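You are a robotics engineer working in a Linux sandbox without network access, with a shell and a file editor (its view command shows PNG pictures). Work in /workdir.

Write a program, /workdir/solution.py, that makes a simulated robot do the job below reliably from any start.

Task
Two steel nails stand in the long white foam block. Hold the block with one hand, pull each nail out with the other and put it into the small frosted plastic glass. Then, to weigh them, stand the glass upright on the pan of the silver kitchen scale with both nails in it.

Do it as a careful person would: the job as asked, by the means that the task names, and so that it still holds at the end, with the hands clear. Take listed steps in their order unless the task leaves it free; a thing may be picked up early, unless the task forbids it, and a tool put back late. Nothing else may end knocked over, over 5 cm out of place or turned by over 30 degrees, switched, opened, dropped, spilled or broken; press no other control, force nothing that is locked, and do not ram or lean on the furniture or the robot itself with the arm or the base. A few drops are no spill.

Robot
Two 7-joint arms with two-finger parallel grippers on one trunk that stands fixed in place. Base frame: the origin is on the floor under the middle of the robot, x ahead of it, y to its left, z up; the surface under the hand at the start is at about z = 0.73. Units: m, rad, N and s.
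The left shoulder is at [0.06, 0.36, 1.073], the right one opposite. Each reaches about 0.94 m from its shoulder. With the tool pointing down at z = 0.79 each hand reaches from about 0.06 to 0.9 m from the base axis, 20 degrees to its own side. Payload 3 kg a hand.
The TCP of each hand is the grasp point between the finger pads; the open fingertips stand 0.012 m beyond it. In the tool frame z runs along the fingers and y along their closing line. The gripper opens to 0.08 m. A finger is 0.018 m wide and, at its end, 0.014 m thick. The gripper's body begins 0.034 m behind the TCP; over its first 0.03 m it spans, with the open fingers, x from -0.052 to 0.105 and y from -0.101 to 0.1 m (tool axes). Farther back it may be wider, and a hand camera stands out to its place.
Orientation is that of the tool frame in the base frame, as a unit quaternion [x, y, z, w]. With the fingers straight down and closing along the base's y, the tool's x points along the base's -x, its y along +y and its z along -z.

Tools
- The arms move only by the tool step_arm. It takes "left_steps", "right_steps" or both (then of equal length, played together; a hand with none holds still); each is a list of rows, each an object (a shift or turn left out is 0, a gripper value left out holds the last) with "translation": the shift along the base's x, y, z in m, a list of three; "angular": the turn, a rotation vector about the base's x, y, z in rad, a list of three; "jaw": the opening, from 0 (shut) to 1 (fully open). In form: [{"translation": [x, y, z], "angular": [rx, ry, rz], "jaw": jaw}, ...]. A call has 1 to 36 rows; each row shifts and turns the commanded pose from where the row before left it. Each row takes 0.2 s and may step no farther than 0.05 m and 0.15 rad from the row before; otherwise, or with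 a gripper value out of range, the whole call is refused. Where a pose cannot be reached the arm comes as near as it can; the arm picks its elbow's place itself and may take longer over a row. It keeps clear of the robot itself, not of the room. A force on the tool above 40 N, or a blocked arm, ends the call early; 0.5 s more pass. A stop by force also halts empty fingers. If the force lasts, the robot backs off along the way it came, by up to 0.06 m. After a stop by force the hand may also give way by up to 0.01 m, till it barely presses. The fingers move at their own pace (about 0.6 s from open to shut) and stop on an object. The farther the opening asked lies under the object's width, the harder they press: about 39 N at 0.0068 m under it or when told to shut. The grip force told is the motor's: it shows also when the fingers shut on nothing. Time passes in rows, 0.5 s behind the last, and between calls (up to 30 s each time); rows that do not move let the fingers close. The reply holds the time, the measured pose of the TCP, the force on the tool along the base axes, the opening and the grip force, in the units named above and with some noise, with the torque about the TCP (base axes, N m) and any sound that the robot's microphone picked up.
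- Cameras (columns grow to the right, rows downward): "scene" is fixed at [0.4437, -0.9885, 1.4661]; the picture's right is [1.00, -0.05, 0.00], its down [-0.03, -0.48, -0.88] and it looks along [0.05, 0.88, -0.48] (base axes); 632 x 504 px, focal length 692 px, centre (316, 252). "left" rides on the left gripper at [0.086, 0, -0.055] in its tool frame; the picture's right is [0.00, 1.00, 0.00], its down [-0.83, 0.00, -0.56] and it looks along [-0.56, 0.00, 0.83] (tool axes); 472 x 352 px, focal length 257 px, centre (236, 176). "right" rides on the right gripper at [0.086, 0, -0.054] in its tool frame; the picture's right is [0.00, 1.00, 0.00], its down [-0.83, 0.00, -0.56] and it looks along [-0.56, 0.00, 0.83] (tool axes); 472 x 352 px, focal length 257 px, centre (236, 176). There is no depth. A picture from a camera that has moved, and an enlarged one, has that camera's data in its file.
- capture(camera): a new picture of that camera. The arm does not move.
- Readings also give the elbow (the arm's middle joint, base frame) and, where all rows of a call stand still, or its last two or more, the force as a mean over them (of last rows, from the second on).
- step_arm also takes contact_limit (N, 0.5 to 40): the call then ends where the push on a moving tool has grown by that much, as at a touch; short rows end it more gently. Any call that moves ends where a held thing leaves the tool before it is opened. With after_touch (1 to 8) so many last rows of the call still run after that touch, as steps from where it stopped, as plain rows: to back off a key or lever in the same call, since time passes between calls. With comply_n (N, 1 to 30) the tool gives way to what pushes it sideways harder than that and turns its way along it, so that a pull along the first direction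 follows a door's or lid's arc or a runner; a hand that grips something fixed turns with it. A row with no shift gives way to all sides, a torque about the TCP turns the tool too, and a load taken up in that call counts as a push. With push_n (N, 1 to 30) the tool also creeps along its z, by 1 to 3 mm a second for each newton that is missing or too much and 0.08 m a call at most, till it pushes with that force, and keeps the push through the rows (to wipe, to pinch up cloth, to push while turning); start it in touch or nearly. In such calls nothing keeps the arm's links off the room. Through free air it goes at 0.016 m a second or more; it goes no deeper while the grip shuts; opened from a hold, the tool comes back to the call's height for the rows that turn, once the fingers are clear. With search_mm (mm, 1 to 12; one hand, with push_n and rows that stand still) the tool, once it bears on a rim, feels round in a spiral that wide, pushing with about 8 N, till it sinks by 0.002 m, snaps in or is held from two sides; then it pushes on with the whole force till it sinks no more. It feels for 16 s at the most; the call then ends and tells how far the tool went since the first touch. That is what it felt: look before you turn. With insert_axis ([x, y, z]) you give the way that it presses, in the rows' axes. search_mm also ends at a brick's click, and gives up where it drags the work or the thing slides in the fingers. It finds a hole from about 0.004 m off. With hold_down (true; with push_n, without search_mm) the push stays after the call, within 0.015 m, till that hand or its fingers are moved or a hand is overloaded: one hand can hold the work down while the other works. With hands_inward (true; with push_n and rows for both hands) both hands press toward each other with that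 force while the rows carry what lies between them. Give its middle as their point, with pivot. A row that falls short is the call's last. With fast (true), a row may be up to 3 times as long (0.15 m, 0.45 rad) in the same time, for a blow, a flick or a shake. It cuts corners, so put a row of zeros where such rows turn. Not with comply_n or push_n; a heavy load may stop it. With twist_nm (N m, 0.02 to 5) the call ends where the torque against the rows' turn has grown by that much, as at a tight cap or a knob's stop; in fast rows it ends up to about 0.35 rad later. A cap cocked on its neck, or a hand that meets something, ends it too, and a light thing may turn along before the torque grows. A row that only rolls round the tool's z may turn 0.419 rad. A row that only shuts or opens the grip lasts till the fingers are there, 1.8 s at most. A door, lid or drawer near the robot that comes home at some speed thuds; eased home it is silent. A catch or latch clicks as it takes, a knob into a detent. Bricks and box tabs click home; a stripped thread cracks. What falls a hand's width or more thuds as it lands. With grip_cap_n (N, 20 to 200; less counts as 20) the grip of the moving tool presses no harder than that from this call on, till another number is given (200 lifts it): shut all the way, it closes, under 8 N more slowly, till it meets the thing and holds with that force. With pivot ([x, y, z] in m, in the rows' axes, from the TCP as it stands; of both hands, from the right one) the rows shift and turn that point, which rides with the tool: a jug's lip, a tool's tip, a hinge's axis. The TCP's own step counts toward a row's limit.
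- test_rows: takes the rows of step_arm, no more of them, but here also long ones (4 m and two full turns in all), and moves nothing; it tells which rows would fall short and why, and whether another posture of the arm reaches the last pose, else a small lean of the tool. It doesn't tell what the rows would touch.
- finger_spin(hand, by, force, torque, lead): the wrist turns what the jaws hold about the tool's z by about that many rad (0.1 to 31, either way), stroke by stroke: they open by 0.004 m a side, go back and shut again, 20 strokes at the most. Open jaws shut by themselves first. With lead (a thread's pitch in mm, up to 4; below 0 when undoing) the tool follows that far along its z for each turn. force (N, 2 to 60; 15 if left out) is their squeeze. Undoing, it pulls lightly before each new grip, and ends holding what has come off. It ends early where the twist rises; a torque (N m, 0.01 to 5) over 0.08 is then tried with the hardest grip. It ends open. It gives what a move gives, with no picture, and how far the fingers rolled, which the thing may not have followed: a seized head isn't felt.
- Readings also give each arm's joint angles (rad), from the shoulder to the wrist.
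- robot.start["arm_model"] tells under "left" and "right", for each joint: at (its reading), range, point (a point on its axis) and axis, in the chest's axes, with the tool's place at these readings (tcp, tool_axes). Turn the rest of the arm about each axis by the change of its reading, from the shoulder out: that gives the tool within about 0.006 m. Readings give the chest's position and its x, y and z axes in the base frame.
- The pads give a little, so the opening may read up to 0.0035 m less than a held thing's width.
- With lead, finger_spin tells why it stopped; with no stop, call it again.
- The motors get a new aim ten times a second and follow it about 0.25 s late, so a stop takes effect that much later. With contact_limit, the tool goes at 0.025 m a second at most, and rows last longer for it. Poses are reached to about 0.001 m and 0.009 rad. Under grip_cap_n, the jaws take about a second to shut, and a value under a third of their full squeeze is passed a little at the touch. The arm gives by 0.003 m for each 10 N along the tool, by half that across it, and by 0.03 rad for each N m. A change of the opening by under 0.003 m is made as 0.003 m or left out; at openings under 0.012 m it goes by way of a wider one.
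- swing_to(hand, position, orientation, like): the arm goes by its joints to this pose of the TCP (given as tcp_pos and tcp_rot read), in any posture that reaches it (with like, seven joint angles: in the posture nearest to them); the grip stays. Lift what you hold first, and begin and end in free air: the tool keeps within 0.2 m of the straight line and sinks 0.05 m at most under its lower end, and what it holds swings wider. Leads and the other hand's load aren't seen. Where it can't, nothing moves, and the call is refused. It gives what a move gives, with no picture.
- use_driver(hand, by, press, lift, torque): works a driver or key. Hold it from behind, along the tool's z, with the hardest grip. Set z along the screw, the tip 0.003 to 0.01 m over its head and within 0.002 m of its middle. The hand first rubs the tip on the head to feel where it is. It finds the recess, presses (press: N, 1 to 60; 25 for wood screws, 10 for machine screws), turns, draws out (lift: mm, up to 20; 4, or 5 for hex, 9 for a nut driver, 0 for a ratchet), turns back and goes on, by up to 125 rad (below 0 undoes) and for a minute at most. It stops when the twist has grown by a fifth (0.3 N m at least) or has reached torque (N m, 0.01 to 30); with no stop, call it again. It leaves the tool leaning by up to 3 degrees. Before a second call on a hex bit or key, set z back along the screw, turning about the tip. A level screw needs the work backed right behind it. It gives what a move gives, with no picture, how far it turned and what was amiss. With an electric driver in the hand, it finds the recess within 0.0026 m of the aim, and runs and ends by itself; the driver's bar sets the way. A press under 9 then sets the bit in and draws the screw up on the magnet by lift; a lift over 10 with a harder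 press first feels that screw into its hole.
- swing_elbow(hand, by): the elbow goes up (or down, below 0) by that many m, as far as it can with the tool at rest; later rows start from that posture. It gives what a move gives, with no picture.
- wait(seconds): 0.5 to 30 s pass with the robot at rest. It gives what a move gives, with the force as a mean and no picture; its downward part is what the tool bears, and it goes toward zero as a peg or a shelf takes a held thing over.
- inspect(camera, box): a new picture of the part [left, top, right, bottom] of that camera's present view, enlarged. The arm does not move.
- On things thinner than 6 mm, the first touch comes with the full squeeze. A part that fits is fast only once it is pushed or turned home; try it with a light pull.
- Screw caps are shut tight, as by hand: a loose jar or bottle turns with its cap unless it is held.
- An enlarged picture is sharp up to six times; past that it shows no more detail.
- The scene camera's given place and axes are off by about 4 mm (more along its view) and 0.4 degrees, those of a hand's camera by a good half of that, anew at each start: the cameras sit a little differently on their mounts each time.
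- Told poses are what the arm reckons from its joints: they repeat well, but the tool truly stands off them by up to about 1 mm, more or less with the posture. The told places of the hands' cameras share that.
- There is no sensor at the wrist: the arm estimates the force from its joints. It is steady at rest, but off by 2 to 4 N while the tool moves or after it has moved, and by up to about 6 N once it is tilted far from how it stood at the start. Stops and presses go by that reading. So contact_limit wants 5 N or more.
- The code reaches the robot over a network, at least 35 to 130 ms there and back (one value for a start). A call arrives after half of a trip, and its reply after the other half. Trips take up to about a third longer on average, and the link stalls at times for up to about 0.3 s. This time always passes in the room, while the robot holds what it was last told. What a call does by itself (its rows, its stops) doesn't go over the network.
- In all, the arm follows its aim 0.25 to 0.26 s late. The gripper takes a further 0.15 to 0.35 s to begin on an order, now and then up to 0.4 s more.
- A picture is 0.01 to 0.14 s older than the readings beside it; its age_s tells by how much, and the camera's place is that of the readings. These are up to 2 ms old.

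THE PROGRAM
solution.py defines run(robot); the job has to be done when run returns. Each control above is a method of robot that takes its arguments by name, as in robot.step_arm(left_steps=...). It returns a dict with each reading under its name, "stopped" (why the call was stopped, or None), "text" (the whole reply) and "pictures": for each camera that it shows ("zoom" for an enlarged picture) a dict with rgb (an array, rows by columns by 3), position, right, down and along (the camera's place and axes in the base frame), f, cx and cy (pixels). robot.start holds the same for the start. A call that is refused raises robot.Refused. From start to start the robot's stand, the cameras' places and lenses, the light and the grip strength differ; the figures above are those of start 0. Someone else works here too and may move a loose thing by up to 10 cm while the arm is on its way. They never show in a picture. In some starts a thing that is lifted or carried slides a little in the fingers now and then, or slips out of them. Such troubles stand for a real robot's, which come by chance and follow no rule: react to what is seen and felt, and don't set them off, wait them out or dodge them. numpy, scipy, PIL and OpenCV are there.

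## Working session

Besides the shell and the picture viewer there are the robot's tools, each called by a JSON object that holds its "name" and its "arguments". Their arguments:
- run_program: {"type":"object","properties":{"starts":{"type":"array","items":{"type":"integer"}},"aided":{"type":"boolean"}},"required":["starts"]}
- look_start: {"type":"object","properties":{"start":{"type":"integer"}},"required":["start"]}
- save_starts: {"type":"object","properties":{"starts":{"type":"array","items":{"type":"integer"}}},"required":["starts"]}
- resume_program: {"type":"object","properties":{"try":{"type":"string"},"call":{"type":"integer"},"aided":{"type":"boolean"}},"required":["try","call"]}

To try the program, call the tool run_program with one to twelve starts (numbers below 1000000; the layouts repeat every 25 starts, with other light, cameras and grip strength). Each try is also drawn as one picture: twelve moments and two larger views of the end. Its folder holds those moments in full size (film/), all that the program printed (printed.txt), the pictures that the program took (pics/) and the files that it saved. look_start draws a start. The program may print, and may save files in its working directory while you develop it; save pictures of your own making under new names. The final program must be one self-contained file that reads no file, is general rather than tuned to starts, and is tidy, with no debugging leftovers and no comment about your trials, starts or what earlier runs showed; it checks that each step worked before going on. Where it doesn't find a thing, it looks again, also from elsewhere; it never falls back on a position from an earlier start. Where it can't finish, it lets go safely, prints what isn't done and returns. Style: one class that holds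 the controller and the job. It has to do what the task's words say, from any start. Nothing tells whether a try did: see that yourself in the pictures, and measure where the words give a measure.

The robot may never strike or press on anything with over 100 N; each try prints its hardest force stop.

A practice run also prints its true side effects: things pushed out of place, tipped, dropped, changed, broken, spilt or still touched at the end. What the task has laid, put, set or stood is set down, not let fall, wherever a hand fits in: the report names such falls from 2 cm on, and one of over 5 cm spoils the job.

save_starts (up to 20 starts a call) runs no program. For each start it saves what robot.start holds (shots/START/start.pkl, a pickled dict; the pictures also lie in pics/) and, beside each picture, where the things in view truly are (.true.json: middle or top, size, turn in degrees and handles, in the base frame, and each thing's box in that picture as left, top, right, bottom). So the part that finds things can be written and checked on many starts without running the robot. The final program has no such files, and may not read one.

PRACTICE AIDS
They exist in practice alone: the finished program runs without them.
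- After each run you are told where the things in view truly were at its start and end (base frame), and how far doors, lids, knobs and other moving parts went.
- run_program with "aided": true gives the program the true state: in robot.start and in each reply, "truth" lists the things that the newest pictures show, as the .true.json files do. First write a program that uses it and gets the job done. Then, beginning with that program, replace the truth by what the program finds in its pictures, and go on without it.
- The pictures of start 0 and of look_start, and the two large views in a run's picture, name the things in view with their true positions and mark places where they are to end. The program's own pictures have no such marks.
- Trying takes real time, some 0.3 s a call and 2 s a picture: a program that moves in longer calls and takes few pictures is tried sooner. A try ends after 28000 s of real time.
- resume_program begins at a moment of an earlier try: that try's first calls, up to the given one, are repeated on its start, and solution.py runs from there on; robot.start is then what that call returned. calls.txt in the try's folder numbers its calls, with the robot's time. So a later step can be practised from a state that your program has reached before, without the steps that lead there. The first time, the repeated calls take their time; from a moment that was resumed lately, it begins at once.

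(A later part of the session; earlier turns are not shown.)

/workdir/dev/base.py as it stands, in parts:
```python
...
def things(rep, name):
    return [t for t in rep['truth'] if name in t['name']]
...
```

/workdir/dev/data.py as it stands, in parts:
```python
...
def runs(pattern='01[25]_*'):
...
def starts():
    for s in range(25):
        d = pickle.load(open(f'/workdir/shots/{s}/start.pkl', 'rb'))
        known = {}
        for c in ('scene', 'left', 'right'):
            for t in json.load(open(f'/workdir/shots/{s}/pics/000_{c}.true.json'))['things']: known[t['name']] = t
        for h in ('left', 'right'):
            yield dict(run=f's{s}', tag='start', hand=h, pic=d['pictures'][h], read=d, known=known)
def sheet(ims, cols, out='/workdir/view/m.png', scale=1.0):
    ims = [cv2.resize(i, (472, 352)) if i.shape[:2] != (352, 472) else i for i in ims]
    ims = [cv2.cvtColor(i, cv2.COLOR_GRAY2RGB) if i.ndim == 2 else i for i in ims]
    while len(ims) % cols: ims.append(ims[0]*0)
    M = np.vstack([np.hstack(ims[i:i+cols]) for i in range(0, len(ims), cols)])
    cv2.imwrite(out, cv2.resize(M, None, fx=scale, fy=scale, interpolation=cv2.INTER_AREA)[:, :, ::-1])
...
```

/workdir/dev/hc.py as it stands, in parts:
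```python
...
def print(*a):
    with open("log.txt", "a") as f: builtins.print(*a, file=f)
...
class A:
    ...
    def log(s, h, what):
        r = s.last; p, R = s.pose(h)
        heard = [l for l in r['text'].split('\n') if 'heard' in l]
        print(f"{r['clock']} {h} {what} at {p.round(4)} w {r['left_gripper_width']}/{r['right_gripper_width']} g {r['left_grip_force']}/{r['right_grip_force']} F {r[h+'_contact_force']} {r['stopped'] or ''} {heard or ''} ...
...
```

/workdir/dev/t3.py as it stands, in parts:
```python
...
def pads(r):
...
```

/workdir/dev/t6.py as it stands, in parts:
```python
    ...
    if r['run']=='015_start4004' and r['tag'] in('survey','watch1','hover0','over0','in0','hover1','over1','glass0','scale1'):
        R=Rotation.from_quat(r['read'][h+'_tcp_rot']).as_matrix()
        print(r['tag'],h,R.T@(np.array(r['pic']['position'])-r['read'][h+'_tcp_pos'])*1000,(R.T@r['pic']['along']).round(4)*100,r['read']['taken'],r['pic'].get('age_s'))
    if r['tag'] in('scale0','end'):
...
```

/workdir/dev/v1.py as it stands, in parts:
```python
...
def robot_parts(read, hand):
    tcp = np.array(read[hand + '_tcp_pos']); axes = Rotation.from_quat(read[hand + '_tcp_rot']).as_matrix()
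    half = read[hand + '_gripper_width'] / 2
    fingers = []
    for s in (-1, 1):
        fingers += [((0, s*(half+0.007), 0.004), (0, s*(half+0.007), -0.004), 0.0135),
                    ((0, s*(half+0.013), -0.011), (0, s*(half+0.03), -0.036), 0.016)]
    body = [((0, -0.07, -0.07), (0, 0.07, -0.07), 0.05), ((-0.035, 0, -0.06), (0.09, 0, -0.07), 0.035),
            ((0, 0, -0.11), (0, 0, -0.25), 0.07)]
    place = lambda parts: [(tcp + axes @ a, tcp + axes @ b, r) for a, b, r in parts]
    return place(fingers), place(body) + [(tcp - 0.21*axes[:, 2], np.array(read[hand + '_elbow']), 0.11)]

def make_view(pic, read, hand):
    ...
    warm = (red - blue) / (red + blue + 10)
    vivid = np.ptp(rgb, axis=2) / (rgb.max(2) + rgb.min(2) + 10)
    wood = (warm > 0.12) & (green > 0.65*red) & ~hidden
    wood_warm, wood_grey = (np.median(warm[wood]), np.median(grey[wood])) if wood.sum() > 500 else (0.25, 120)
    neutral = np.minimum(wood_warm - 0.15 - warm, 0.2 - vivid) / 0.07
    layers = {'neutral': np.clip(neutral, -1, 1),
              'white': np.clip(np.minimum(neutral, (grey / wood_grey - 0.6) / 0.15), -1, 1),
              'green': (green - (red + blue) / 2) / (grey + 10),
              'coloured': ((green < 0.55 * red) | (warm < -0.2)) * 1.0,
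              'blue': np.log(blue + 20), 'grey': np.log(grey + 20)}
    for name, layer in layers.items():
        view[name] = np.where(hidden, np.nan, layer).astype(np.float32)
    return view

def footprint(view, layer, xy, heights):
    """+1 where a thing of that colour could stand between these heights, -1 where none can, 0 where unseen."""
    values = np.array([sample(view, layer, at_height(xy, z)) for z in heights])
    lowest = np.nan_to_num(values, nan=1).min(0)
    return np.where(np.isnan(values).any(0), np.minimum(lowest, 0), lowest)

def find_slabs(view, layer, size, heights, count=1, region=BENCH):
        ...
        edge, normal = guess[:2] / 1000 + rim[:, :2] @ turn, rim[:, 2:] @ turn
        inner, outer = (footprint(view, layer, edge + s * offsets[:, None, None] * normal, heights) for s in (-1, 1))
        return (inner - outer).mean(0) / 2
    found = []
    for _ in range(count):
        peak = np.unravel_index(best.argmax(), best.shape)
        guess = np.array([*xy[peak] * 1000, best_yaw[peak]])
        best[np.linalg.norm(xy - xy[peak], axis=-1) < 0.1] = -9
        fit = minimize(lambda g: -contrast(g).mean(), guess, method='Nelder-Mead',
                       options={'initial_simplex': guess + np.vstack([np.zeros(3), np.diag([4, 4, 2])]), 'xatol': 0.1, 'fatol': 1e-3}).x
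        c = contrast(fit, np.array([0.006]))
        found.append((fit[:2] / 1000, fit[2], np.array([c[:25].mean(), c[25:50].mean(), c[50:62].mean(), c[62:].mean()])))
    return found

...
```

View /workdir/view/m.png

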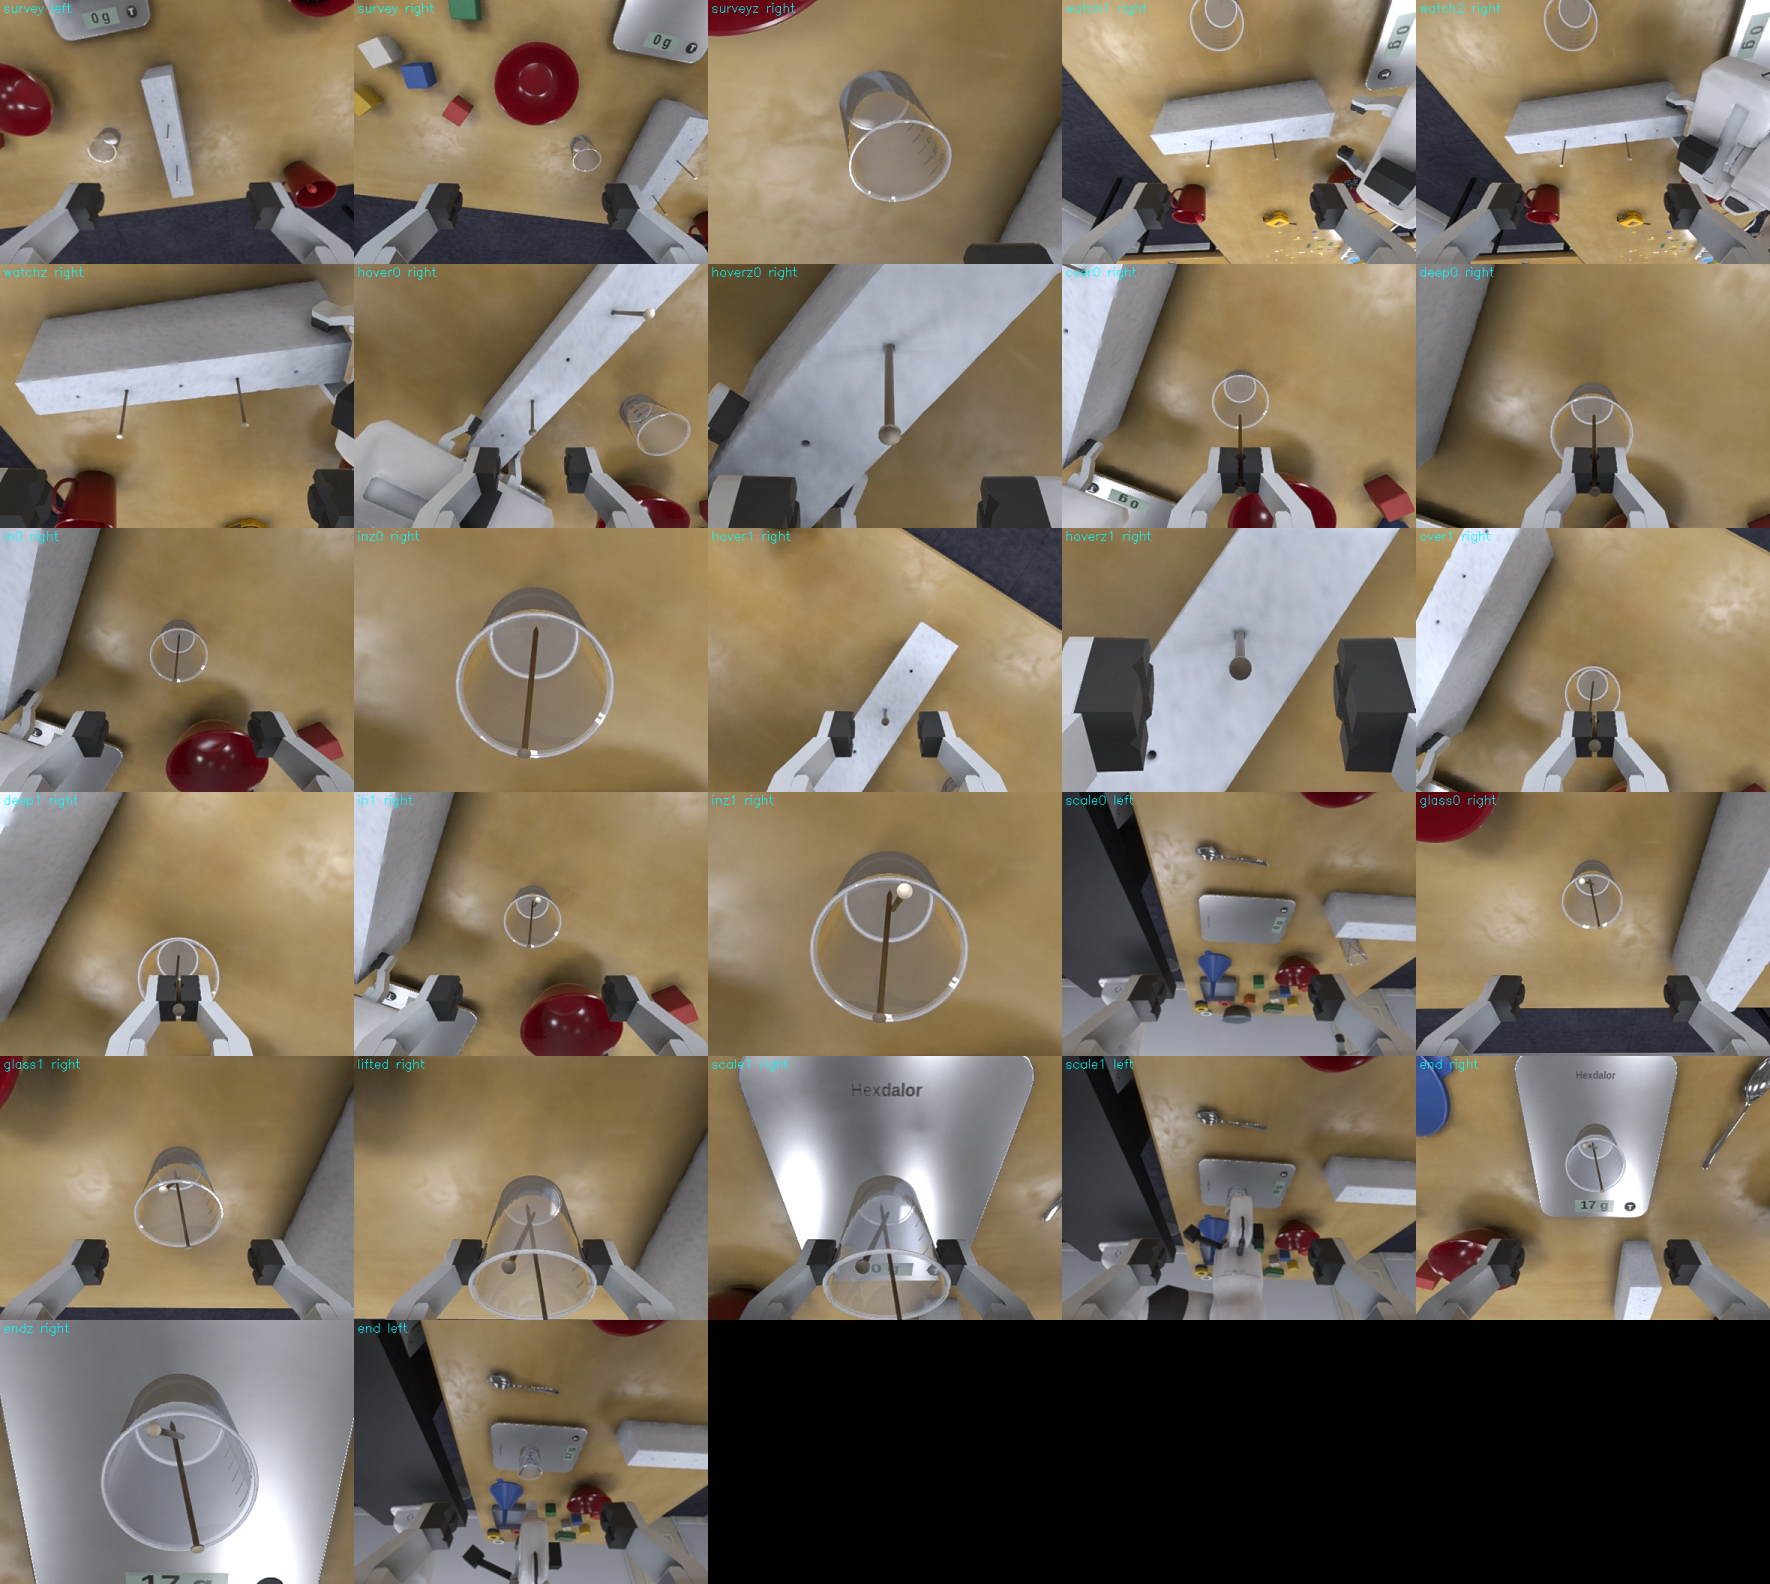

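```bash
mkdir -p /workdir/src; cd /workdir; cat > src/head.py <<'EOF'
"""Pull two nails out of a foam block, put them into the glass and stand the glass on the kitchen scale.

A pose is [x, y, z, yaw, lean]: the place of the TCP in m, then in degrees the heading of the hand and how
far its fingers lean from straight down towards that heading. A view is a picture of a hand camera, split
into layers that can be sampled at points of the room.
"""
import cv2
import numpy as np
from scipy.optimize import minimize
from scipy.spatial.transform import Rotation

# The robot.
SIDE = {'left': 1, 'right': -1}
OTHER = {'left': 'right', 'right': 'left'}
SHOULDER = {'left': np.array([0.06, 0.36]), 'right': np.array([0.06, -0.36])}
CAMERA_PLACE = np.array([0.086, 0.0, -0.055])
CAMERA_AIM = np.array([-0.562, 0.0, 0.827])
OPEN = 0.08

# The work.
TABLE = 0.73
BENCH = ((0.22, 1.05), (-0.65, 0.65))
BLOCK = (0.272, 0.050, 0.093)
BLOCK_TOP = TABLE + BLOCK[2]
NAILS, NAIL_LENGTH, NAIL_SHOWING = 2, 0.073, 0.048
GLASS_RADIUS, GLASS_FOOT, GLASS_HEIGHT, GLASS_FLOOR = 0.028, 0.019, 0.066, 0.0035
SCALE = (0.220, 0.170, 0.018)
PAN_TOP = TABLE + SCALE[2]
PAN_OFFSET, DISPLAY_OFFSET = 0.018, 0.085
UP = np.array([0.0, 0.0, 1.0])


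# ---------------------------------------------------------------------------------------------- geometry

def heading(degrees):
    angle = np.radians(degrees)
    return np.stack([np.cos(angle), np.sin(angle), np.zeros_like(angle)], -1)


def bearing(start, end):
    return np.degrees(np.arctan2(end[1] - start[1], end[0] - start[0]))


def wrap(degrees, period=360):
    return (degrees + period / 2) % period - period / 2


def apart(one, other):
    """The distance on the table."""
    return np.linalg.norm(np.asarray(one)[..., :2] - np.asarray(other)[..., :2], axis=-1)


def at_height(points, z):
    xy = np.asarray(points, float)[..., :2]
    return np.concatenate([xy, np.full(xy.shape[:-1] + (1,), z)], -1)


def grid(xs, ys, step):
    return np.stack(np.meshgrid(np.arange(xs[0], xs[1] + 1e-9, step), np.arange(ys[0], ys[1] + 1e-9, step),
                                indexing='ij'), -1)


def around(point, reach):
    return (point[0] - reach, point[0] + reach), (point[1] - reach, point[1] + reach)


def laid_on(slab, offsets):
    """The places that lie so far along and across from the middle of a slab [x, y, yaw]."""
    return slab[:2] + np.asarray(offsets) @ heading(slab[2] + np.array([0, 90]))[:, :2]


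def pose_at(point, z, yaw, lean):
    return np.array([point[0], point[1], z, yaw, lean], float)


def shifted(pose, shift):
    return pose + np.append(shift, (0, 0))


def tool_axes(pose):
    return Rotation.from_euler('ZY', (pose[3], -pose[4]), degrees=True).as_matrix() * (-1, 1, -1)


def viewpoint(target, z, yaw, lean, distance):
    """The pose at which the hand camera looks straight at the target from that far."""
    pose = pose_at(target, z, yaw, lean)
    return shifted(pose, -tool_axes(pose) @ (CAMERA_PLACE + distance * CAMERA_AIM))


def read_axes(readings, hand):
    return Rotation.from_quat(readings[hand + '_tcp_rot']).as_matrix()


def balls_along(capsules):
    """Rows [x, y, z, radius] that fill capsules (one end, other end, radius)."""
    return np.vstack([np.linspace((*a, r), (*b, r), int(3 * np.linalg.norm(np.subtract(b, a)) / r) + 2)
                      for a, b, r in capsules])


def hand_shape(tcp, axes, opening):
    """Balls that cover the fingers, and balls that cover the rest of a hand."""
    half = opening / 2
    fingers = balls_along([((0, s * (half + 0.007), 0.004), (0, s * (half + 0.007), -0.004), 0.0135) for s in (-1, 1)]
                          + [((0, s * (half + 0.013), -0.011), (0, s * (half + 0.03), -0.036), 0.016) for s in (-1, 1)])
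    body = balls_along([((0, -0.07, -0.07), (0, 0.07, -0.07), 0.05), ((-0.035, 0, -0.06), (0.09, 0, -0.07), 0.035),
                        ((0, 0, -0.11), (0, 0, -0.25), 0.07)])
    return [np.column_stack([tcp + part[:, :3] @ axes.T, part[:, 3]]) for part in (fingers, body)]


def arm_shape(readings, hand):
    """Balls that cover the fingers, the rest of the hand and the forearm as they stand."""
    tcp, axes = np.array(readings[hand + '_tcp_pos']), read_axes(readings, hand)
    forearm = balls_along([(tcp - 0.21 * axes[:, 2], readings[hand + '_elbow'], 0.11)])
    return hand_shape(tcp, axes, readings[hand + '_gripper_width']) + [forearm]


# ------------------------------------------------------------------------------------------------ vision

def project(view, points):
    local = (np.asarray(points, float) - view['position']) @ view['axes']
    return local[..., :2] / np.maximum(local[..., 2:], 1e-3) * view['f'] + view['centre']


def sample(view, layer, points):
    """The layer's values at these points of the room; nan where they are not seen."""
    pixels = np.clip(project(view, points), -9, 9999).astype(np.float32)
    count = pixels.size // 2
    rows = np.resize(pixels, (count // 1024 + 1, 1024, 2))
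    values = cv2.remap(view[layer], rows, None, cv2.INTER_LINEAR, borderValue=np.nan)
    return values.ravel()[:count].reshape(pixels.shape[:-1])


def pixel_size(view, points):
    middle = np.reshape(points, (-1, 3)).mean(0)
    return max((middle - view['position']) @ view['axes'][:, 2], 0.03) / view['f']


def mount_error(view, readings, hand):
    """How far off its told place the camera seems, judged by the seams between the fingers and their dark pads."""
    tcp, axes = np.array(readings[hand + '_tcp_pos']), read_axes(readings, hand)
    half = readings[hand + '_gripper_width'] / 2
    cell = grid((0.002, 0.017), (-0.004, 0.019), 0.0002)
    errors = []
    for side in (-1, 1):
        face = np.stack([np.full(cell.shape[:2], 0.009), side * (half + cell[..., 0]), cell[..., 1]], -1)
        patch = sample(view, 'grey', tcp + face @ axes.T)
        seam = patch[10:] - patch[:-10]
        row = seam[:, :35].mean(1).argmax()
        level = seam[row, :35].mean()
        if not np.isfinite(seam).all() or level < 0.2:
            return np.zeros(3)
        end = np.cumsum(seam[row] - level / 2).argmax()
        errors.append((0, side * (cell[row + 5, 0, 0] - 0.0095), cell[0, end, 1] - 0.0098))
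    error, ray = axes @ np.mean(errors, 0), tcp - view['position']
    return error - ray * (error @ ray) / (ray @ ray)


def hidden_by(view, balls, width, height):
    pixels = grid((2, height - 1), (2, width - 1), 4)[..., ::-1]
    rays = at_height((pixels - view['centre']) / view['f'], 1) @ view['axes'].T
    rays /= np.linalg.norm(rays, axis=-1, keepdims=True)
    middles = balls[:, :3] - view['position']
    hidden = ((middles ** 2).sum(1) - np.maximum(rays @ middles.T, 0) ** 2 < balls[:, 3] ** 2).any(-1)
    return cv2.resize(hidden.astype(np.uint8), (width, height), interpolation=cv2.INTER_NEAREST) > 0


def make_view(picture, readings, hand):
    rgb = cv2.GaussianBlur(np.asarray(picture['rgb'], np.float32), (0, 0), 0.7)
    red, green, blue = np.moveaxis(rgb, 2, 0)
    grey = rgb.mean(2)
    view = {'position': np.array(picture['position']), 'f': picture['f'],
            'axes': np.column_stack([picture['right'], picture['down'], picture['along']]),
            'centre': np.array([picture['cx'], picture['cy']]), 'grey': np.log(grey + 20)}
    view['position'] -= mount_error(view, readings, hand)
    robot = np.vstack(arm_shape(readings, hand)[:1] + arm_shape(readings, OTHER[hand]))
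    hidden = hidden_by(view, robot, *grey.shape[::-1])

    warm = (red - blue) / (red + blue + 10)
    vivid = np.ptp(rgb, axis=2) / (rgb.max(2) + rgb.min(2) + 10)
    wood = (warm > 0.12) & (green > 0.65 * red) & ~hidden
    wood_warm, wood_grey = (np.median(warm[wood]), np.median(grey[wood])) if wood.sum() > 500 else (0.25, 120)
    neutral = np.minimum(wood_warm - 0.15 - warm, 0.2 - vivid) / 0.07
    layers = {'neutral': np.clip(neutral, -1, 1),
              'white': np.clip(np.minimum(neutral, (grey / wood_grey - 0.6) / 0.15), -1, 1),
              'wood': (neutral < 0) & (warm > 0.03) & (green > 0.62 * red) & (green < red),
              'coloured': (green < 0.55 * red) | (warm < -0.2),
              'green': (green - (red + blue) / 2) / (grey + 10),
              'blue': np.log(blue + 20), 'grey': view['grey']}
    view.update({name: np.where(hidden, np.nan, layer).astype(np.float32) for name, layer in layers.items()})
    return view


def footprint(view, layer, places, heights):
    """+1 where a thing of that colour could stand between these heights, -1 where none can, 0 where unseen."""
    values = np.array([sample(view, layer, at_height(places, z)) for z in heights])
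    lowest = np.nan_to_num(values, nan=1).min(0)
    return np.where(np.isnan(values).any(0), np.minimum(lowest, 0), lowest)


def rough_slabs(view, layer, size, heights, count=4):
    """The likeliest places [x, y, yaw] of a rectangle of that size and colour."""
    step = 0.005
    places = grid(*BENCH, step)
    plan = footprint(view, layer, places, heights).astype(np.float32)
    cell = grid(*around((0, 0), step * np.ceil((np.hypot(*size[:2]) / 2 + 0.02) / step)), step)
    best, best_yaw = np.full(plan.shape, -9.0), np.zeros(plan.shape)
    for yaw in range(-90, 90, 4):
        depth = np.minimum(size[0] / 2 - abs(cell @ heading(yaw)[:2]), size[1] / 2 - abs(cell @ heading(yaw + 90)[:2]))
        inside, outside = (depth > 0) & (depth < 0.025), (depth < 0) & (depth > -0.015)
        kernel = (inside / inside.sum() - outside / outside.sum()).astype(np.float32)
        score = cv2.filter2D(plan, -1, kernel, borderType=cv2.BORDER_CONSTANT)
        best_yaw[score > best] = yaw
        best = np.maximum(best, score)
    for _ in range(count):
        peak = np.unravel_index(best.argmax(), best.shape)
        best[apart(places, places[peak]) < 0.1] = -9
        yield np.append(places[peak], best_yaw[peak])


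def fit_slab(view, layer, size, heights, guess):
    """The slab near the guess, the contrast of its two sides and two ends, and the share of it in that colour."""
    spread = np.linspace(-0.42, 0.42, 24)[:, None]
    normals = np.array([(0, -1), (0, 1), (-1, 0), (1, 0)])[:, None]
    rim = (normals / 2 + spread * normals[..., ::-1]) * size[:2]
    units = np.array([0.004, 0.004, 2.0])

    def contrast(slab, depths):
        steps = np.reshape(depths, (-1, 1, 1, 1)) * normals
        inner, outer = (footprint(view, layer, laid_on(slab, rim + s * steps), heights) for s in (-1, 1))
        return (inner - outer).mean((0, 2)) / 2

    change = minimize(lambda c: -contrast(guess + c * units, (0.001, 0.003, 0.005)).mean(), np.zeros(3),
                      method='Nelder-Mead', options={'initial_simplex': np.eye(4, 3, -1), 'xatol': 0.02}).x
    slab = guess + change * units
    inside = footprint(view, layer, laid_on(slab, grid(*around((0, 0), 0.38), 0.04) * size[:2]), heights)
    return slab, contrast(slab, 0.006), (inside > 0).sum() / max((inside != 0).sum(), 1)


def find_block(view):
    """The foam block as [x, y, yaw], its yaw pointing away from the robot."""
    shape = 'white', BLOCK, (TABLE, BLOCK_TOP)
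    for guess in rough_slabs(view, *shape):
        block, edges, filled = fit_slab(view, *shape, guess)
        if edges[:2].min() > 0.45 and edges[2:].max() > 0.5 and filled > 0.93:
            return np.append(block[:2], wrap(block[2], 180))
    return None


def find_pan(view):
    """The middle of the scale's pan. The green display tells the scale from other grey things."""
    shape = 'neutral', SCALE, (PAN_TOP - 0.006, PAN_TOP)
    display = grid((-0.009, 0.009), (-0.025, 0.025), 0.002) + (DISPLAY_OFFSET, 0)
    for guess in rough_slabs(view, *shape):
        scale, edges, filled = fit_slab(view, *shape, guess)
        ends = [np.nan_to_num(sample(view, 'green', at_height(laid_on(scale, s * display), PAN_TOP))).mean()
                for s in (-1, 1)]
        if np.sort(edges)[1] > 0.4 and filled > 0.8 and max(ends) > 0.025 and np.ptp(ends) > 0.02:
            return laid_on(scale, (PAN_OFFSET * np.sign(ends[0] - ends[1]), 0))
    return None


def ridge(view, points, normals, width):
    """How much brighter each point is than its neighbours to the one side and to the other."""
    middle = sample(view, 'blue', points)
    return np.array([middle - sample(view, 'blue', points + s * width * normals) for s in (-1, 1)])


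def fit_rim(view, guess, z):
    """The bright ring near the guess: its brightness, its middle and whether enough of it shows to be a rim."""
    spokes = heading(np.arange(0, 360, 7.5))
    middles = at_height(grid(*around(guess, 0.003), 0.0005).reshape(-1, 1, 2), z)
    radii = GLASS_RADIUS * np.array([0.97, 1.0, 1.03]).reshape(-1, 1, 1, 1)
    light = ridge(view, middles + radii * spokes, spokes, max(0.0025, 2.2 * pixel_size(view, middles)))
    brightness = np.nan_to_num(np.clip(light.mean(0), -0.1, 0.3)).mean(-1)
    size, place = np.unravel_index(brightness.argmax(), brightness.shape)
    ring, middle = light[:, size, place].min(0), middles[place, 0]
    seen = np.isfinite(ring)
    inside = np.nan_to_num(sample(view, 'coloured', middle + 0.7 * GLASS_RADIUS * spokes)).mean()
    whole = seen.mean() > 0.45 and (ring[seen] > 0.02).mean() > 0.5 and inside < 0.4
    return brightness[size, place] / max(seen.mean(), 0.7), middle[:2], whole


def find_glass(view, floor=TABLE, region=BENCH):
    """The middle of the glass, if it stands upright at that height."""
    step = 0.0015
    places = grid(*region, step)
    plan = sample(view, 'blue', at_height(places, floor + GLASS_HEIGHT))
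    bright = cv2.morphologyEx(np.nan_to_num(plan), cv2.MORPH_TOPHAT,
                              cv2.getStructuringElement(cv2.MORPH_ELLIPSE, (5, 5)))
    bright = np.minimum(bright, 0.12) * cv2.erode(np.isfinite(plan).astype(np.uint8), np.ones((5, 5)))
    off = abs(np.linalg.norm(grid(*around((0, 0), 0.036), step), axis=-1) - GLASS_RADIUS)
    on, beside = off < 0.0013, (off > 0.003) & (off < 0.007)
    kernel = (on / on.sum() - beside / beside.sum()).astype(np.float32)
    score = cv2.filter2D(bright.astype(np.float32), -1, kernel, borderType=cv2.BORDER_CONSTANT)
    best, glass = 0.1, None
    for _ in range(10):
        peak = places[np.unravel_index(score.argmax(), score.shape)]
        score[apart(places, peak) < 0.008] = -1
        brightness, middle, whole = fit_rim(view, peak, floor + GLASS_HEIGHT)
        if whole and brightness > best:
            best, glass = brightness, middle
    return glass


def darkness(view, points, directions):
    """From 0 to 1, how plainly each point lies on a thin dark line that runs in its direction."""
    across = np.cross(directions, points - view['position'])
    across /= np.linalg.norm(across, axis=-1, keepdims=True) + 1e-9
    dark = -ridge(view, points, across, max(0.0028, 2.5 * pixel_size(view, points))).max(0)
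    return np.nan_to_num(np.clip(dark / 0.25, 0, 1))


def find_standing_nails(view, places):
    """Those of the places on the block's top from which a dark shaft rises, the plainest first."""
    feet = at_height(places, BLOCK_TOP).reshape(-1, 3)
    slope = max(apart(feet.mean(0), view['position']) / (view['position'][2] - BLOCK_TOP), 0.1)

    def dark(heights):
        return darkness(view, feet[:, None] + heights[:, None] * UP, UP).mean(1)

    shaft = dark(np.linspace(0.001, NAIL_SHOWING - 0.008, 24))
    foot = dark(np.linspace(0.0005, 0.004, 4) / slope) - dark(-np.linspace(0.001, 0.005, 4) / slope)
    score = np.where((shaft > 0.3) & (foot > 0.3), shaft + foot / 2, 0)
    nails = []
    while score.max() > 0 and len(nails) < NAILS:
        distance = apart(feet, feet[score.argmax()])
        nails.append(feet[(distance < 0.003) & (score > score.max() - 0.08), :2].mean(0))
        score[distance < 0.02] = 0
    return nails


def glass_nail_scores(view, glass, floor):
    tips = grid(*around(glass, GLASS_FOOT), 0.002).reshape(-1, 2)
    tips = at_height(tips[apart(tips, glass) < GLASS_FOOT - 0.002], floor + GLASS_FLOOR)
    heads = at_height(glass, floor + GLASS_HEIGHT) + (GLASS_RADIUS - 0.003) * heading(np.arange(0, 360, 3.0))
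    lines = (heads[None] - tips[:, None]).reshape(-1, 1, 3)
    points = np.repeat(tips, len(heads), 0)[:, None] + np.linspace(0.12, 0.88, 20)[:, None] * lines
    pixels, size = project(view, points), pixel_size(view, points)
    dark = np.minimum(2 * darkness(view, points, lines), 1)
    dark[apart(pixels[:, 0], pixels[:, -1]) * size < 0.012] = 0
    scores = []
    for _ in range(3):
        best = dark.mean(1).argmax()
        scores.append(dark[best].mean())
        start, run = pixels[best, 0], pixels[best, -1] - pixels[best, 0]
        share = np.clip((pixels - start) @ run / (run @ run + 1e-9), -0.3, 1.3)
        dark[apart(pixels, start + share[..., None] * run) * size < 0.0028] = 0
    return scores
EOF
cat > dev/t8.py <<'EOF'
import sys,time; sys.path.insert(0,'/workdir/dev'); sys.path.insert(0,'/workdir/src')
from data import *; from head import *
from collections import defaultdict
np.set_printoptions(precision=2,suppress=True,linewidth=200)
B=defaultdict(list);S=defaultdict(list);G=defaultdict(list);N=defaultdict(list);T=defaultdict(list)
import itertools
for r in itertools.chain(runs(),starts()):
    if 'z' in r['tag']: continue
    t=time.time(); v=make_view(r['pic'],r['read'],r['hand']); T['view'].append(time.time()-t); k=r['tag']+r['hand'][0]
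    K=r['known']
    t=time.time(); b=find_block(v); T['block'].append(time.time()-t)
    B[k].append(np.nan if b is None else apart(b,K['polystyrene foam block']['centre'])*1000)
    if 'kitchen scale pan' in K:
        t=time.time(); s=find_pan(v); T['pan'].append(time.time()-t)
        S[k].append(np.nan if s is None else apart(s,K['kitchen scale pan']['top'])*1000)
    g=K.get('frosted plastic glass')
    if g and g['tilt']<3:
        t=time.time(); f=find_glass(v,g['centre'][2]-0.033); T['glass'].append(time.time()-t)
        G[k].append(np.nan if f is None else apart(f,g['centre'])*1000)
for n,D in (('block',B),('pan',S),('glass',G)):
    print(n)
    for k,a in D.items():
        a=np.array(a); ok=np.isfinite(a)
        if ok.any(): print('  ',k,ok.sum(),'/',len(a),'median %.1f'%np.median(a[ok]),'worst',np.sort(a[ok])[-3:].round(1))
        else: print('  ',k,'none',len(a))
print({k:round(np.mean(v),2) for k,v in T.items()})
EOF
python3 dev/t8.py
```

```text
block
   surveyl 11 / 11 median 1.8 worst [3.7 4.4 4.8]
   surveyr 11 / 11 median 1.8 worst [3.4 4.2 4.8]
   watch0r 1 / 1 median 1.4 worst [1.4]
   watch1r 11 / 11 median 2.1 worst [3.  3.7 4.6]
   watch2r 7 / 11 median 3.0 worst [3.7 4.2 4.9]
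   holderl none 1
   hover0r none 11
   pulled0r none 1
   over0r none 11
   in0r none 11
   hover1r 7 / 11 median 4.2 worst [4.3 4.3 4.7]
   pulled1r none 1
   over1r none 11
   in1r none 11
   scale0l 9 / 11 median 3.5 worst [4.4 4.5 4.5]
   glass0r none 15
   glass1r none 15
   liftedr none 9
   scale1r none 9
   scale1l 7 / 9 median 3.7 worst [3.7 4.4 4.5]
   deep0r none 10
   deep1r none 10
   endr none 8
   endl 7 / 8 median 3.5 worst [3.7 4.3 4.4]
   startl 15 / 25 median 2.3 worst [3.7 3.7 3.9]
   startr 7 / 25 median 2.9 worst [3.3 3.9 4.8]
pan
   surveyl none 11
   surveyr none 11
   watch0r none 1
   watch1r none 11
   watch2r none 11
   holderl none 1
   hover0r none 11
   pulled0r none 1
   over0r none 11
   in0r none 11
   hover1r none 11
   pulled1r none 1
   over1r none 11
   in1r none 11
   scale0l 11 / 11 median 3.3 worst [4.1 4.7 5.2]
   glass0r none 15
   glass1r none 15
   liftedr none 9
   scale1r 2 / 9 median 4.7 worst [3.4 6. ]
   scale1l 9 / 9 median 3.7 worst [4.7 5.2 5.3]
   deep0r none 10
   deep1r none 10
   endr 8 / 8 median 1.6 worst [1.7 2.2 2.6]
   endl 8 / 8 median 3.2 worst [3.8 4.2 5.1]
   startl 1 / 25 median 3.7 worst [3.7]
   startr 2 / 25 median 1.5 worst [1.1 1.9]
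glass
   surveyl 11 / 11 median 3.4 worst [4.3 4.3 4.5]
   surveyr 11 / 11 median 2.1 worst [2.5 2.5 2.7]
   watch0r 1 / 1 median 0.5 worst [0.5]
   watch1r 11 / 11 median 2.1 worst [4.  4.  4.5]
   watch2r 11 / 11 median 2.5 worst [4.5 5.  5.6]
   holderl none 1
   hover0r 11 / 11 median 3.5 worst [4.7 4.9 5.4]
   pulled0r 1 / 1 median 2.5 worst [2.5]
   over0r 11 / 11 median 1.5 worst [2.1 2.1 2.5]
   in0r 11 / 11 median 1.0 worst [1.8 2.1 2.8]
   hover1r none 11
   pulled1r none 1
   over1r 11 / 11 median 1.1 worst [1.8 1.8 2.8]
   in1r 8 / 8 median 1.1 worst [1.6 1.8 2.5]
   scale0l none 8
   glass0r 8 / 8 median 1.7 worst [2.  2.5 2.5]
   glass1r 8 / 8 median 1.1 worst [1.5 1.6 1.6]
   liftedr 1 / 8 median 2.5 worst [2.5]
   scale1r 1 / 8 median 3.0 worst [3.]
   scale1l none 8
   deep0r 10 / 10 median 1.1 worst [1.4 1.6 2.1]
   deep1r 10 / 10 median 1.3 worst [1.8 2.  2.1]
   endr 7 / 7 median 1.1 worst [1.1 2.1 3.4]
   endl 4 / 7 median 4.4 worst [3.6 5.1 5.3]
   startl 13 / 25 median 3.9 worst [490.9 500.2 503.6]
   startr 23 / 25 median 3.5 worst [5.4 6.1 6.5]
{'view': np.float64(0.04), 'block': np.float64(0.15), 'pan': np.float64(0.17), 'glass': np.float64(0.2)}
```

```bash
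cd /workdir; cat > dev/t9.py <<'EOF'
import sys,time; sys.path.insert(0,'/workdir/dev'); sys.path.insert(0,'/workdir/src')
from data import *; from head import *
from collections import defaultdict
np.set_printoptions(precision=2,suppress=True,linewidth=200)
D=defaultdict(list)
for r in runs():
    if r['hand']!='right' or r['tag'] not in('surveyz','hover0','in0','in1','inz0','inz1','glass0','glass1','end','endz'): continue
    g=r['known']['frosted plastic glass']
    if g['tilt']>3: continue
    n=sum(apart(t['centre'],g['centre'])<0.03 for t in r['nails'])
    v=make_view(r['pic'],r['read'],r['hand']); fl=g['centre'][2]-0.033
    f=find_glass(v,fl,around(g['centre'],0.06))
    if f is None: D[r['tag']].append(f'none'); continue
    t=time.time(); s=glass_nail_scores(v,f,fl)
    D[r['tag']].append(f"{n}:"+','.join('%.2f'%x for x in s))
for k in D: print(k,' '.join(D[k]))
print(time.time()-t)
EOF
python3 dev/t9.py
```

```text
hover0 0:0.33,0.27,0.23 0:0.36,0.31,0.20 0:0.31,0.29,0.25 0:0.29,0.20,0.17 0:0.31,0.25,0.23 0:0.35,0.33,0.22 0:0.26,0.21,0.15 0:0.27,0.19,0.18 0:0.27,0.19,0.16 0:0.29,0.24,0.20 0:0.29,0.19,0.16
in0 1:0.95,0.19,0.19 1:1.00,0.90,0.26 1:1.00,0.74,0.27 1:1.00,0.85,0.25 1:1.00,0.90,0.31 1:1.00,0.90,0.30 1:1.00,0.85,0.26 1:1.00,0.63,0.31 1:1.00,0.90,0.26 1:1.00,0.95,0.29 1:1.00,0.90,0.27
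in1 2:0.99,0.75,0.21 2:1.00,0.90,0.32 2:1.00,0.76,0.39 2:1.00,0.70,0.27 2:1.00,1.00,0.35 2:1.00,0.76,0.35 2:1.00,0.63,0.26 2:1.00,0.69,0.30
glass0 2:1.00,1.00,0.49 2:1.00,0.49,0.46 2:1.00,0.55,0.47 2:1.00,0.80,0.44 2:1.00,0.52,0.39 2:1.00,0.58,0.41 2:1.00,0.62,0.35 2:1.00,0.54,0.39
glass1 2:0.98,0.90,0.39 2:0.93,0.55,0.37 2:1.00,0.60,0.35 2:1.00,0.95,0.46 2:1.00,0.50,0.39 2:0.87,0.43,0.36 2:1.00,0.50,0.37 2:1.00,0.42,0.40
surveyz 0:0.86,0.31,0.29 0:0.28,0.25,0.20 0:0.28,0.27,0.16 0:0.38,0.38,0.26 0:0.33,0.29,0.14 0:0.31,0.28,0.15 0:0.37,0.29,0.21 0:0.31,0.28,0.21 0:0.30,0.24,0.17 0:0.55,0.32,0.30
inz0 1:1.00,0.90,0.26 1:1.00,0.90,0.25 1:1.00,0.90,0.31 1:1.00,0.90,0.37 1:1.00,0.90,0.28 1:1.00,0.85,0.28 1:1.00,0.64,0.30 1:1.00,0.90,0.20 1:1.00,0.90,0.31 1:1.00,0.66,0.29
inz1 2:1.00,0.90,0.26 2:1.00,0.90,0.36 2:1.00,0.74,0.25 2:1.00,0.95,0.31 2:1.00,0.90,0.40 2:1.00,0.60,0.25 2:1.00,0.69,0.42
end 2:1.00,0.49,0.27 2:1.00,0.46,0.35 2:1.00,0.82,0.20 2:1.00,0.25,0.18 2:1.00,0.25,0.20 2:1.00,0.26,0.23 2:1.00,0.30,0.27
endz 2:1.00,0.53,0.25 2:1.00,0.48,0.42 2:1.00,0.75,0.21 2:1.00,0.22,0.20 2:1.00,0.45,0.26 2:1.00,0.44,0.23 2:1.00,0.37,0.26
0.19531607627868652
```

```bash
cd /workdir; python3 - <<'EOF'
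s=open('src/head.py').read()
s=s.replace("""    dark = np.minimum(2 * darkness(view, points, lines), 1)
    dark[apart""","""    dark = darkness(view, points, lines, 1.0)
    dark[apart""")
s=s.replace("""        best = dark.mean(1).argmax()
        scores.append(dark[best].mean())""","""        shown = np.minimum(dark / 0.12, 1).mean(1)
        best = (shown + dark.mean(1)).argmax()
        scores.append(shown[best])""")
s=s.replace("size < 0.0028] = 0","size < 0.0035] = 0")
s=s.replace("def darkness(view, points, directions):","def darkness(view, points, directions, full=0.25):").replace("np.clip(dark / 0.25, 0, 1)","np.clip(dark / full, 0, 1)")
s=s.replace("contrast(slab, 0.006)","contrast(slab, 0.008)")
open('src/head.py','w').write(s)
EOF
python3 dev/t9.py; cat > dev/t10.py <<'EOF'
import sys,time; sys.path.insert(0,'/workdir/dev'); sys.path.insert(0,'/workdir/src')
from data import *; from head import *
np.set_printoptions(precision=2,suppress=True,linewidth=200)
shape = 'white', BLOCK, (TABLE, BLOCK_TOP)
for r in runs():
    if r['tag'] in ('watch2',):
        v=make_view(r['pic'],r['read'],r['hand'])
        print(r['tag'],*fit_slab(v,*shape,next(rough_slabs(v,*shape))))
for r in starts():
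    v=make_view(r['pic'],r['read'],r['hand']); f=find_glass(v); g=r['known']['frosted plastic glass']['centre']
    if f is not None and apart(f,g)>0.01: print(r['run'],r['hand'],f,fit_rim(v,f,0.796),v['position'])
EOF
python3 dev/t10.py
```

```text
hover0 0:0.34,0.27,0.23 0:0.38,0.32,0.20 0:0.31,0.26,0.23 0:0.30,0.20,0.17 0:0.32,0.24,0.21 0:0.36,0.33,0.22 0:0.27,0.19,0.16 0:0.27,0.19,0.18 0:0.27,0.19,0.16 0:0.29,0.21,0.17 0:0.29,0.20,0.15
in0 1:0.95,0.18,0.19 1:1.00,0.85,0.26 1:1.00,0.27,0.24 1:1.00,0.25,0.25 1:1.00,0.95,0.29 1:1.00,0.85,0.31 1:1.00,0.40,0.26 1:1.00,0.31,0.27 1:1.00,0.26,0.20 1:1.00,0.85,0.30 1:1.00,0.26,0.27
in1 2:0.99,0.65,0.22 2:1.00,0.32,0.27 2:1.00,0.39,0.29 2:1.00,0.27,0.24 2:1.00,0.90,0.28 2:1.00,0.35,0.23 2:1.00,0.27,0.26 2:1.00,0.36,0.29
glass0 2:1.00,1.00,0.50 2:1.00,0.51,0.47 2:1.00,0.56,0.49 2:1.00,0.80,0.44 2:1.00,0.53,0.40 2:1.00,0.59,0.42 2:1.00,0.63,0.36 2:1.00,0.56,0.40
glass1 2:0.90,0.90,0.44 2:0.90,0.56,0.30 2:1.00,0.50,0.44 2:1.00,0.95,0.33 2:1.00,0.45,0.40 2:0.86,0.38,0.36 2:1.00,0.51,0.38 2:1.00,0.41,0.40
surveyz 0:0.86,0.32,0.30 0:0.29,0.27,0.19 0:0.29,0.28,0.22 0:0.39,0.39,0.20 0:0.33,0.30,0.12 0:0.32,0.29,0.16 0:0.38,0.30,0.20 0:0.31,0.29,0.26 0:0.31,0.25,0.16 0:0.55,0.31,0.31
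inz0 1:1.00,0.90,0.26 1:1.00,0.90,0.25 1:1.00,0.85,0.30 1:1.00,0.90,0.37 1:1.00,0.85,0.27 1:1.00,0.85,0.29 1:1.00,0.30,0.26 1:1.00,0.85,0.18 1:1.00,0.85,0.31 1:0.99,0.95,0.27
inz1 2:1.00,0.22,0.26 2:1.00,0.37,0.35 2:1.00,0.28,0.25 2:1.00,0.94,0.26 2:1.00,0.85,0.35 2:1.00,0.25,0.23 2:1.00,0.35,0.28
end 2:1.00,0.49,0.18 2:1.00,0.47,0.30 2:1.00,0.82,0.22 2:1.00,0.59,0.47 2:1.00,0.26,0.15 2:1.00,0.42,0.15 2:1.00,0.31,0.23
endz 2:1.00,0.59,0.20 2:1.00,0.42,0.44 2:1.00,0.70,0.22 2:1.00,0.59,0.21 2:1.00,0.47,0.18 2:1.00,0.59,0.21 2:1.00,0.58,0.25
0.18957090377807617
watch2 [0.75 0.16 0.5 ] [0.96 0.02 0.19 0.76] 0.7938144329896907
watch2 [ 0.75  0.05 -0.66] [0.98 0.98 0.06 0.98] 1.0
watch2 [0.75 0.1  1.5 ] [0.84 0.91 0.2  0.93] 0.9767441860465116
watch2 [ 0.75  0.16 -1.14] [0.96 0.48 0.09 0.94] 0.9383033419023136
watch2 [0.75 0.1  0.45] [0.48 0.93 0.18 0.92] 0.9142857142857143
watch2 [0.75 0.05 1.26] [0.8  0.93 0.18 0.97] 0.9666666666666667
watch2 [0.75 0.15 1.82] [0.71 0.88 0.18 0.97] 0.9564102564102565
watch2 [0.75 0.1  1.23] [0.75 0.91 0.09 0.97] 0.9612403100775194
watch2 [0.75 0.05 0.33] [0.97 0.92 0.1  0.99] 1.0
watch2 [ 0.75  0.11 -0.99] [0.96 0.65 0.14 0.94] 0.9507772020725389
watch2 [0.75 0.05 1.4 ] [0.84 0.95 0.1  0.97] 0.9769230769230769
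s3 left [0.48 0.37] (np.float64(0.14281968772411346), array([0.48, 0.37]), np.True_) [0.36 0.26 1.12]
s11 left [0.49 0.41] (np.float64(0.13106876611709595), array([0.49, 0.41]), np.True_) [0.45 0.28 1.03]
s19 left [0.47 0.41] (np.float64(0.11630427837371826), array([0.47, 0.41]), np.True_) [0.34 0.28 1.03]
```

```bash
cd /workdir; cat > dev/t11.py <<'EOF'
import sys,time; sys.path.insert(0,'/workdir/dev'); sys.path.insert(0,'/workdir/src')
from data import *; import head; from head import *
src=open('/workdir/src/head.py').read().replace("scores.append(shown[best])","scores.append((shown[best],pixels[best,0],pixels[best,-1]))")
exec(src)
ims=[]
for r in runs():
    if r['tag'] in('inz0','inz1','surveyz') and r['run'][-4:] in('1001','2002','3003','t108'):
        g=r['known']['frosted plastic glass']; v=make_view(r['pic'],r['read'],r['hand'])
        f=find_glass(v,0.73,around(g['centre'],0.06))
        if f is None: continue
        im=r['pic']['rgb'].copy()
        for (s,a,b),c in zip(glass_nail_scores(v,f,0.73),((255,0,0),(0,255,0),(0,0,255))):
            cv2.line(im,tuple(a.astype(int)),tuple(b.astype(int)),c,1); cv2.putText(im,'%.2f'%s,tuple(b.astype(int)),0,0.6,c,2)
        ims.append(im)
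shape = 'white', BLOCK, (TABLE, BLOCK_TOP)
for r in runs():
    if r['tag']=='watch2' and len(ims)<11:
        v=make_view(r['pic'],r['read'],r['hand']); ims.append(((np.nan_to_num(v['white'])+1)*127).astype(np.uint8))
for r in starts():
    if r['run']=='s3' and r['hand']=='left': ims.append(r['pic']['rgb'])
sheet(ims,4,scale=0.9)
EOF
python3 dev/t11.py
```

```text
(no output)
```

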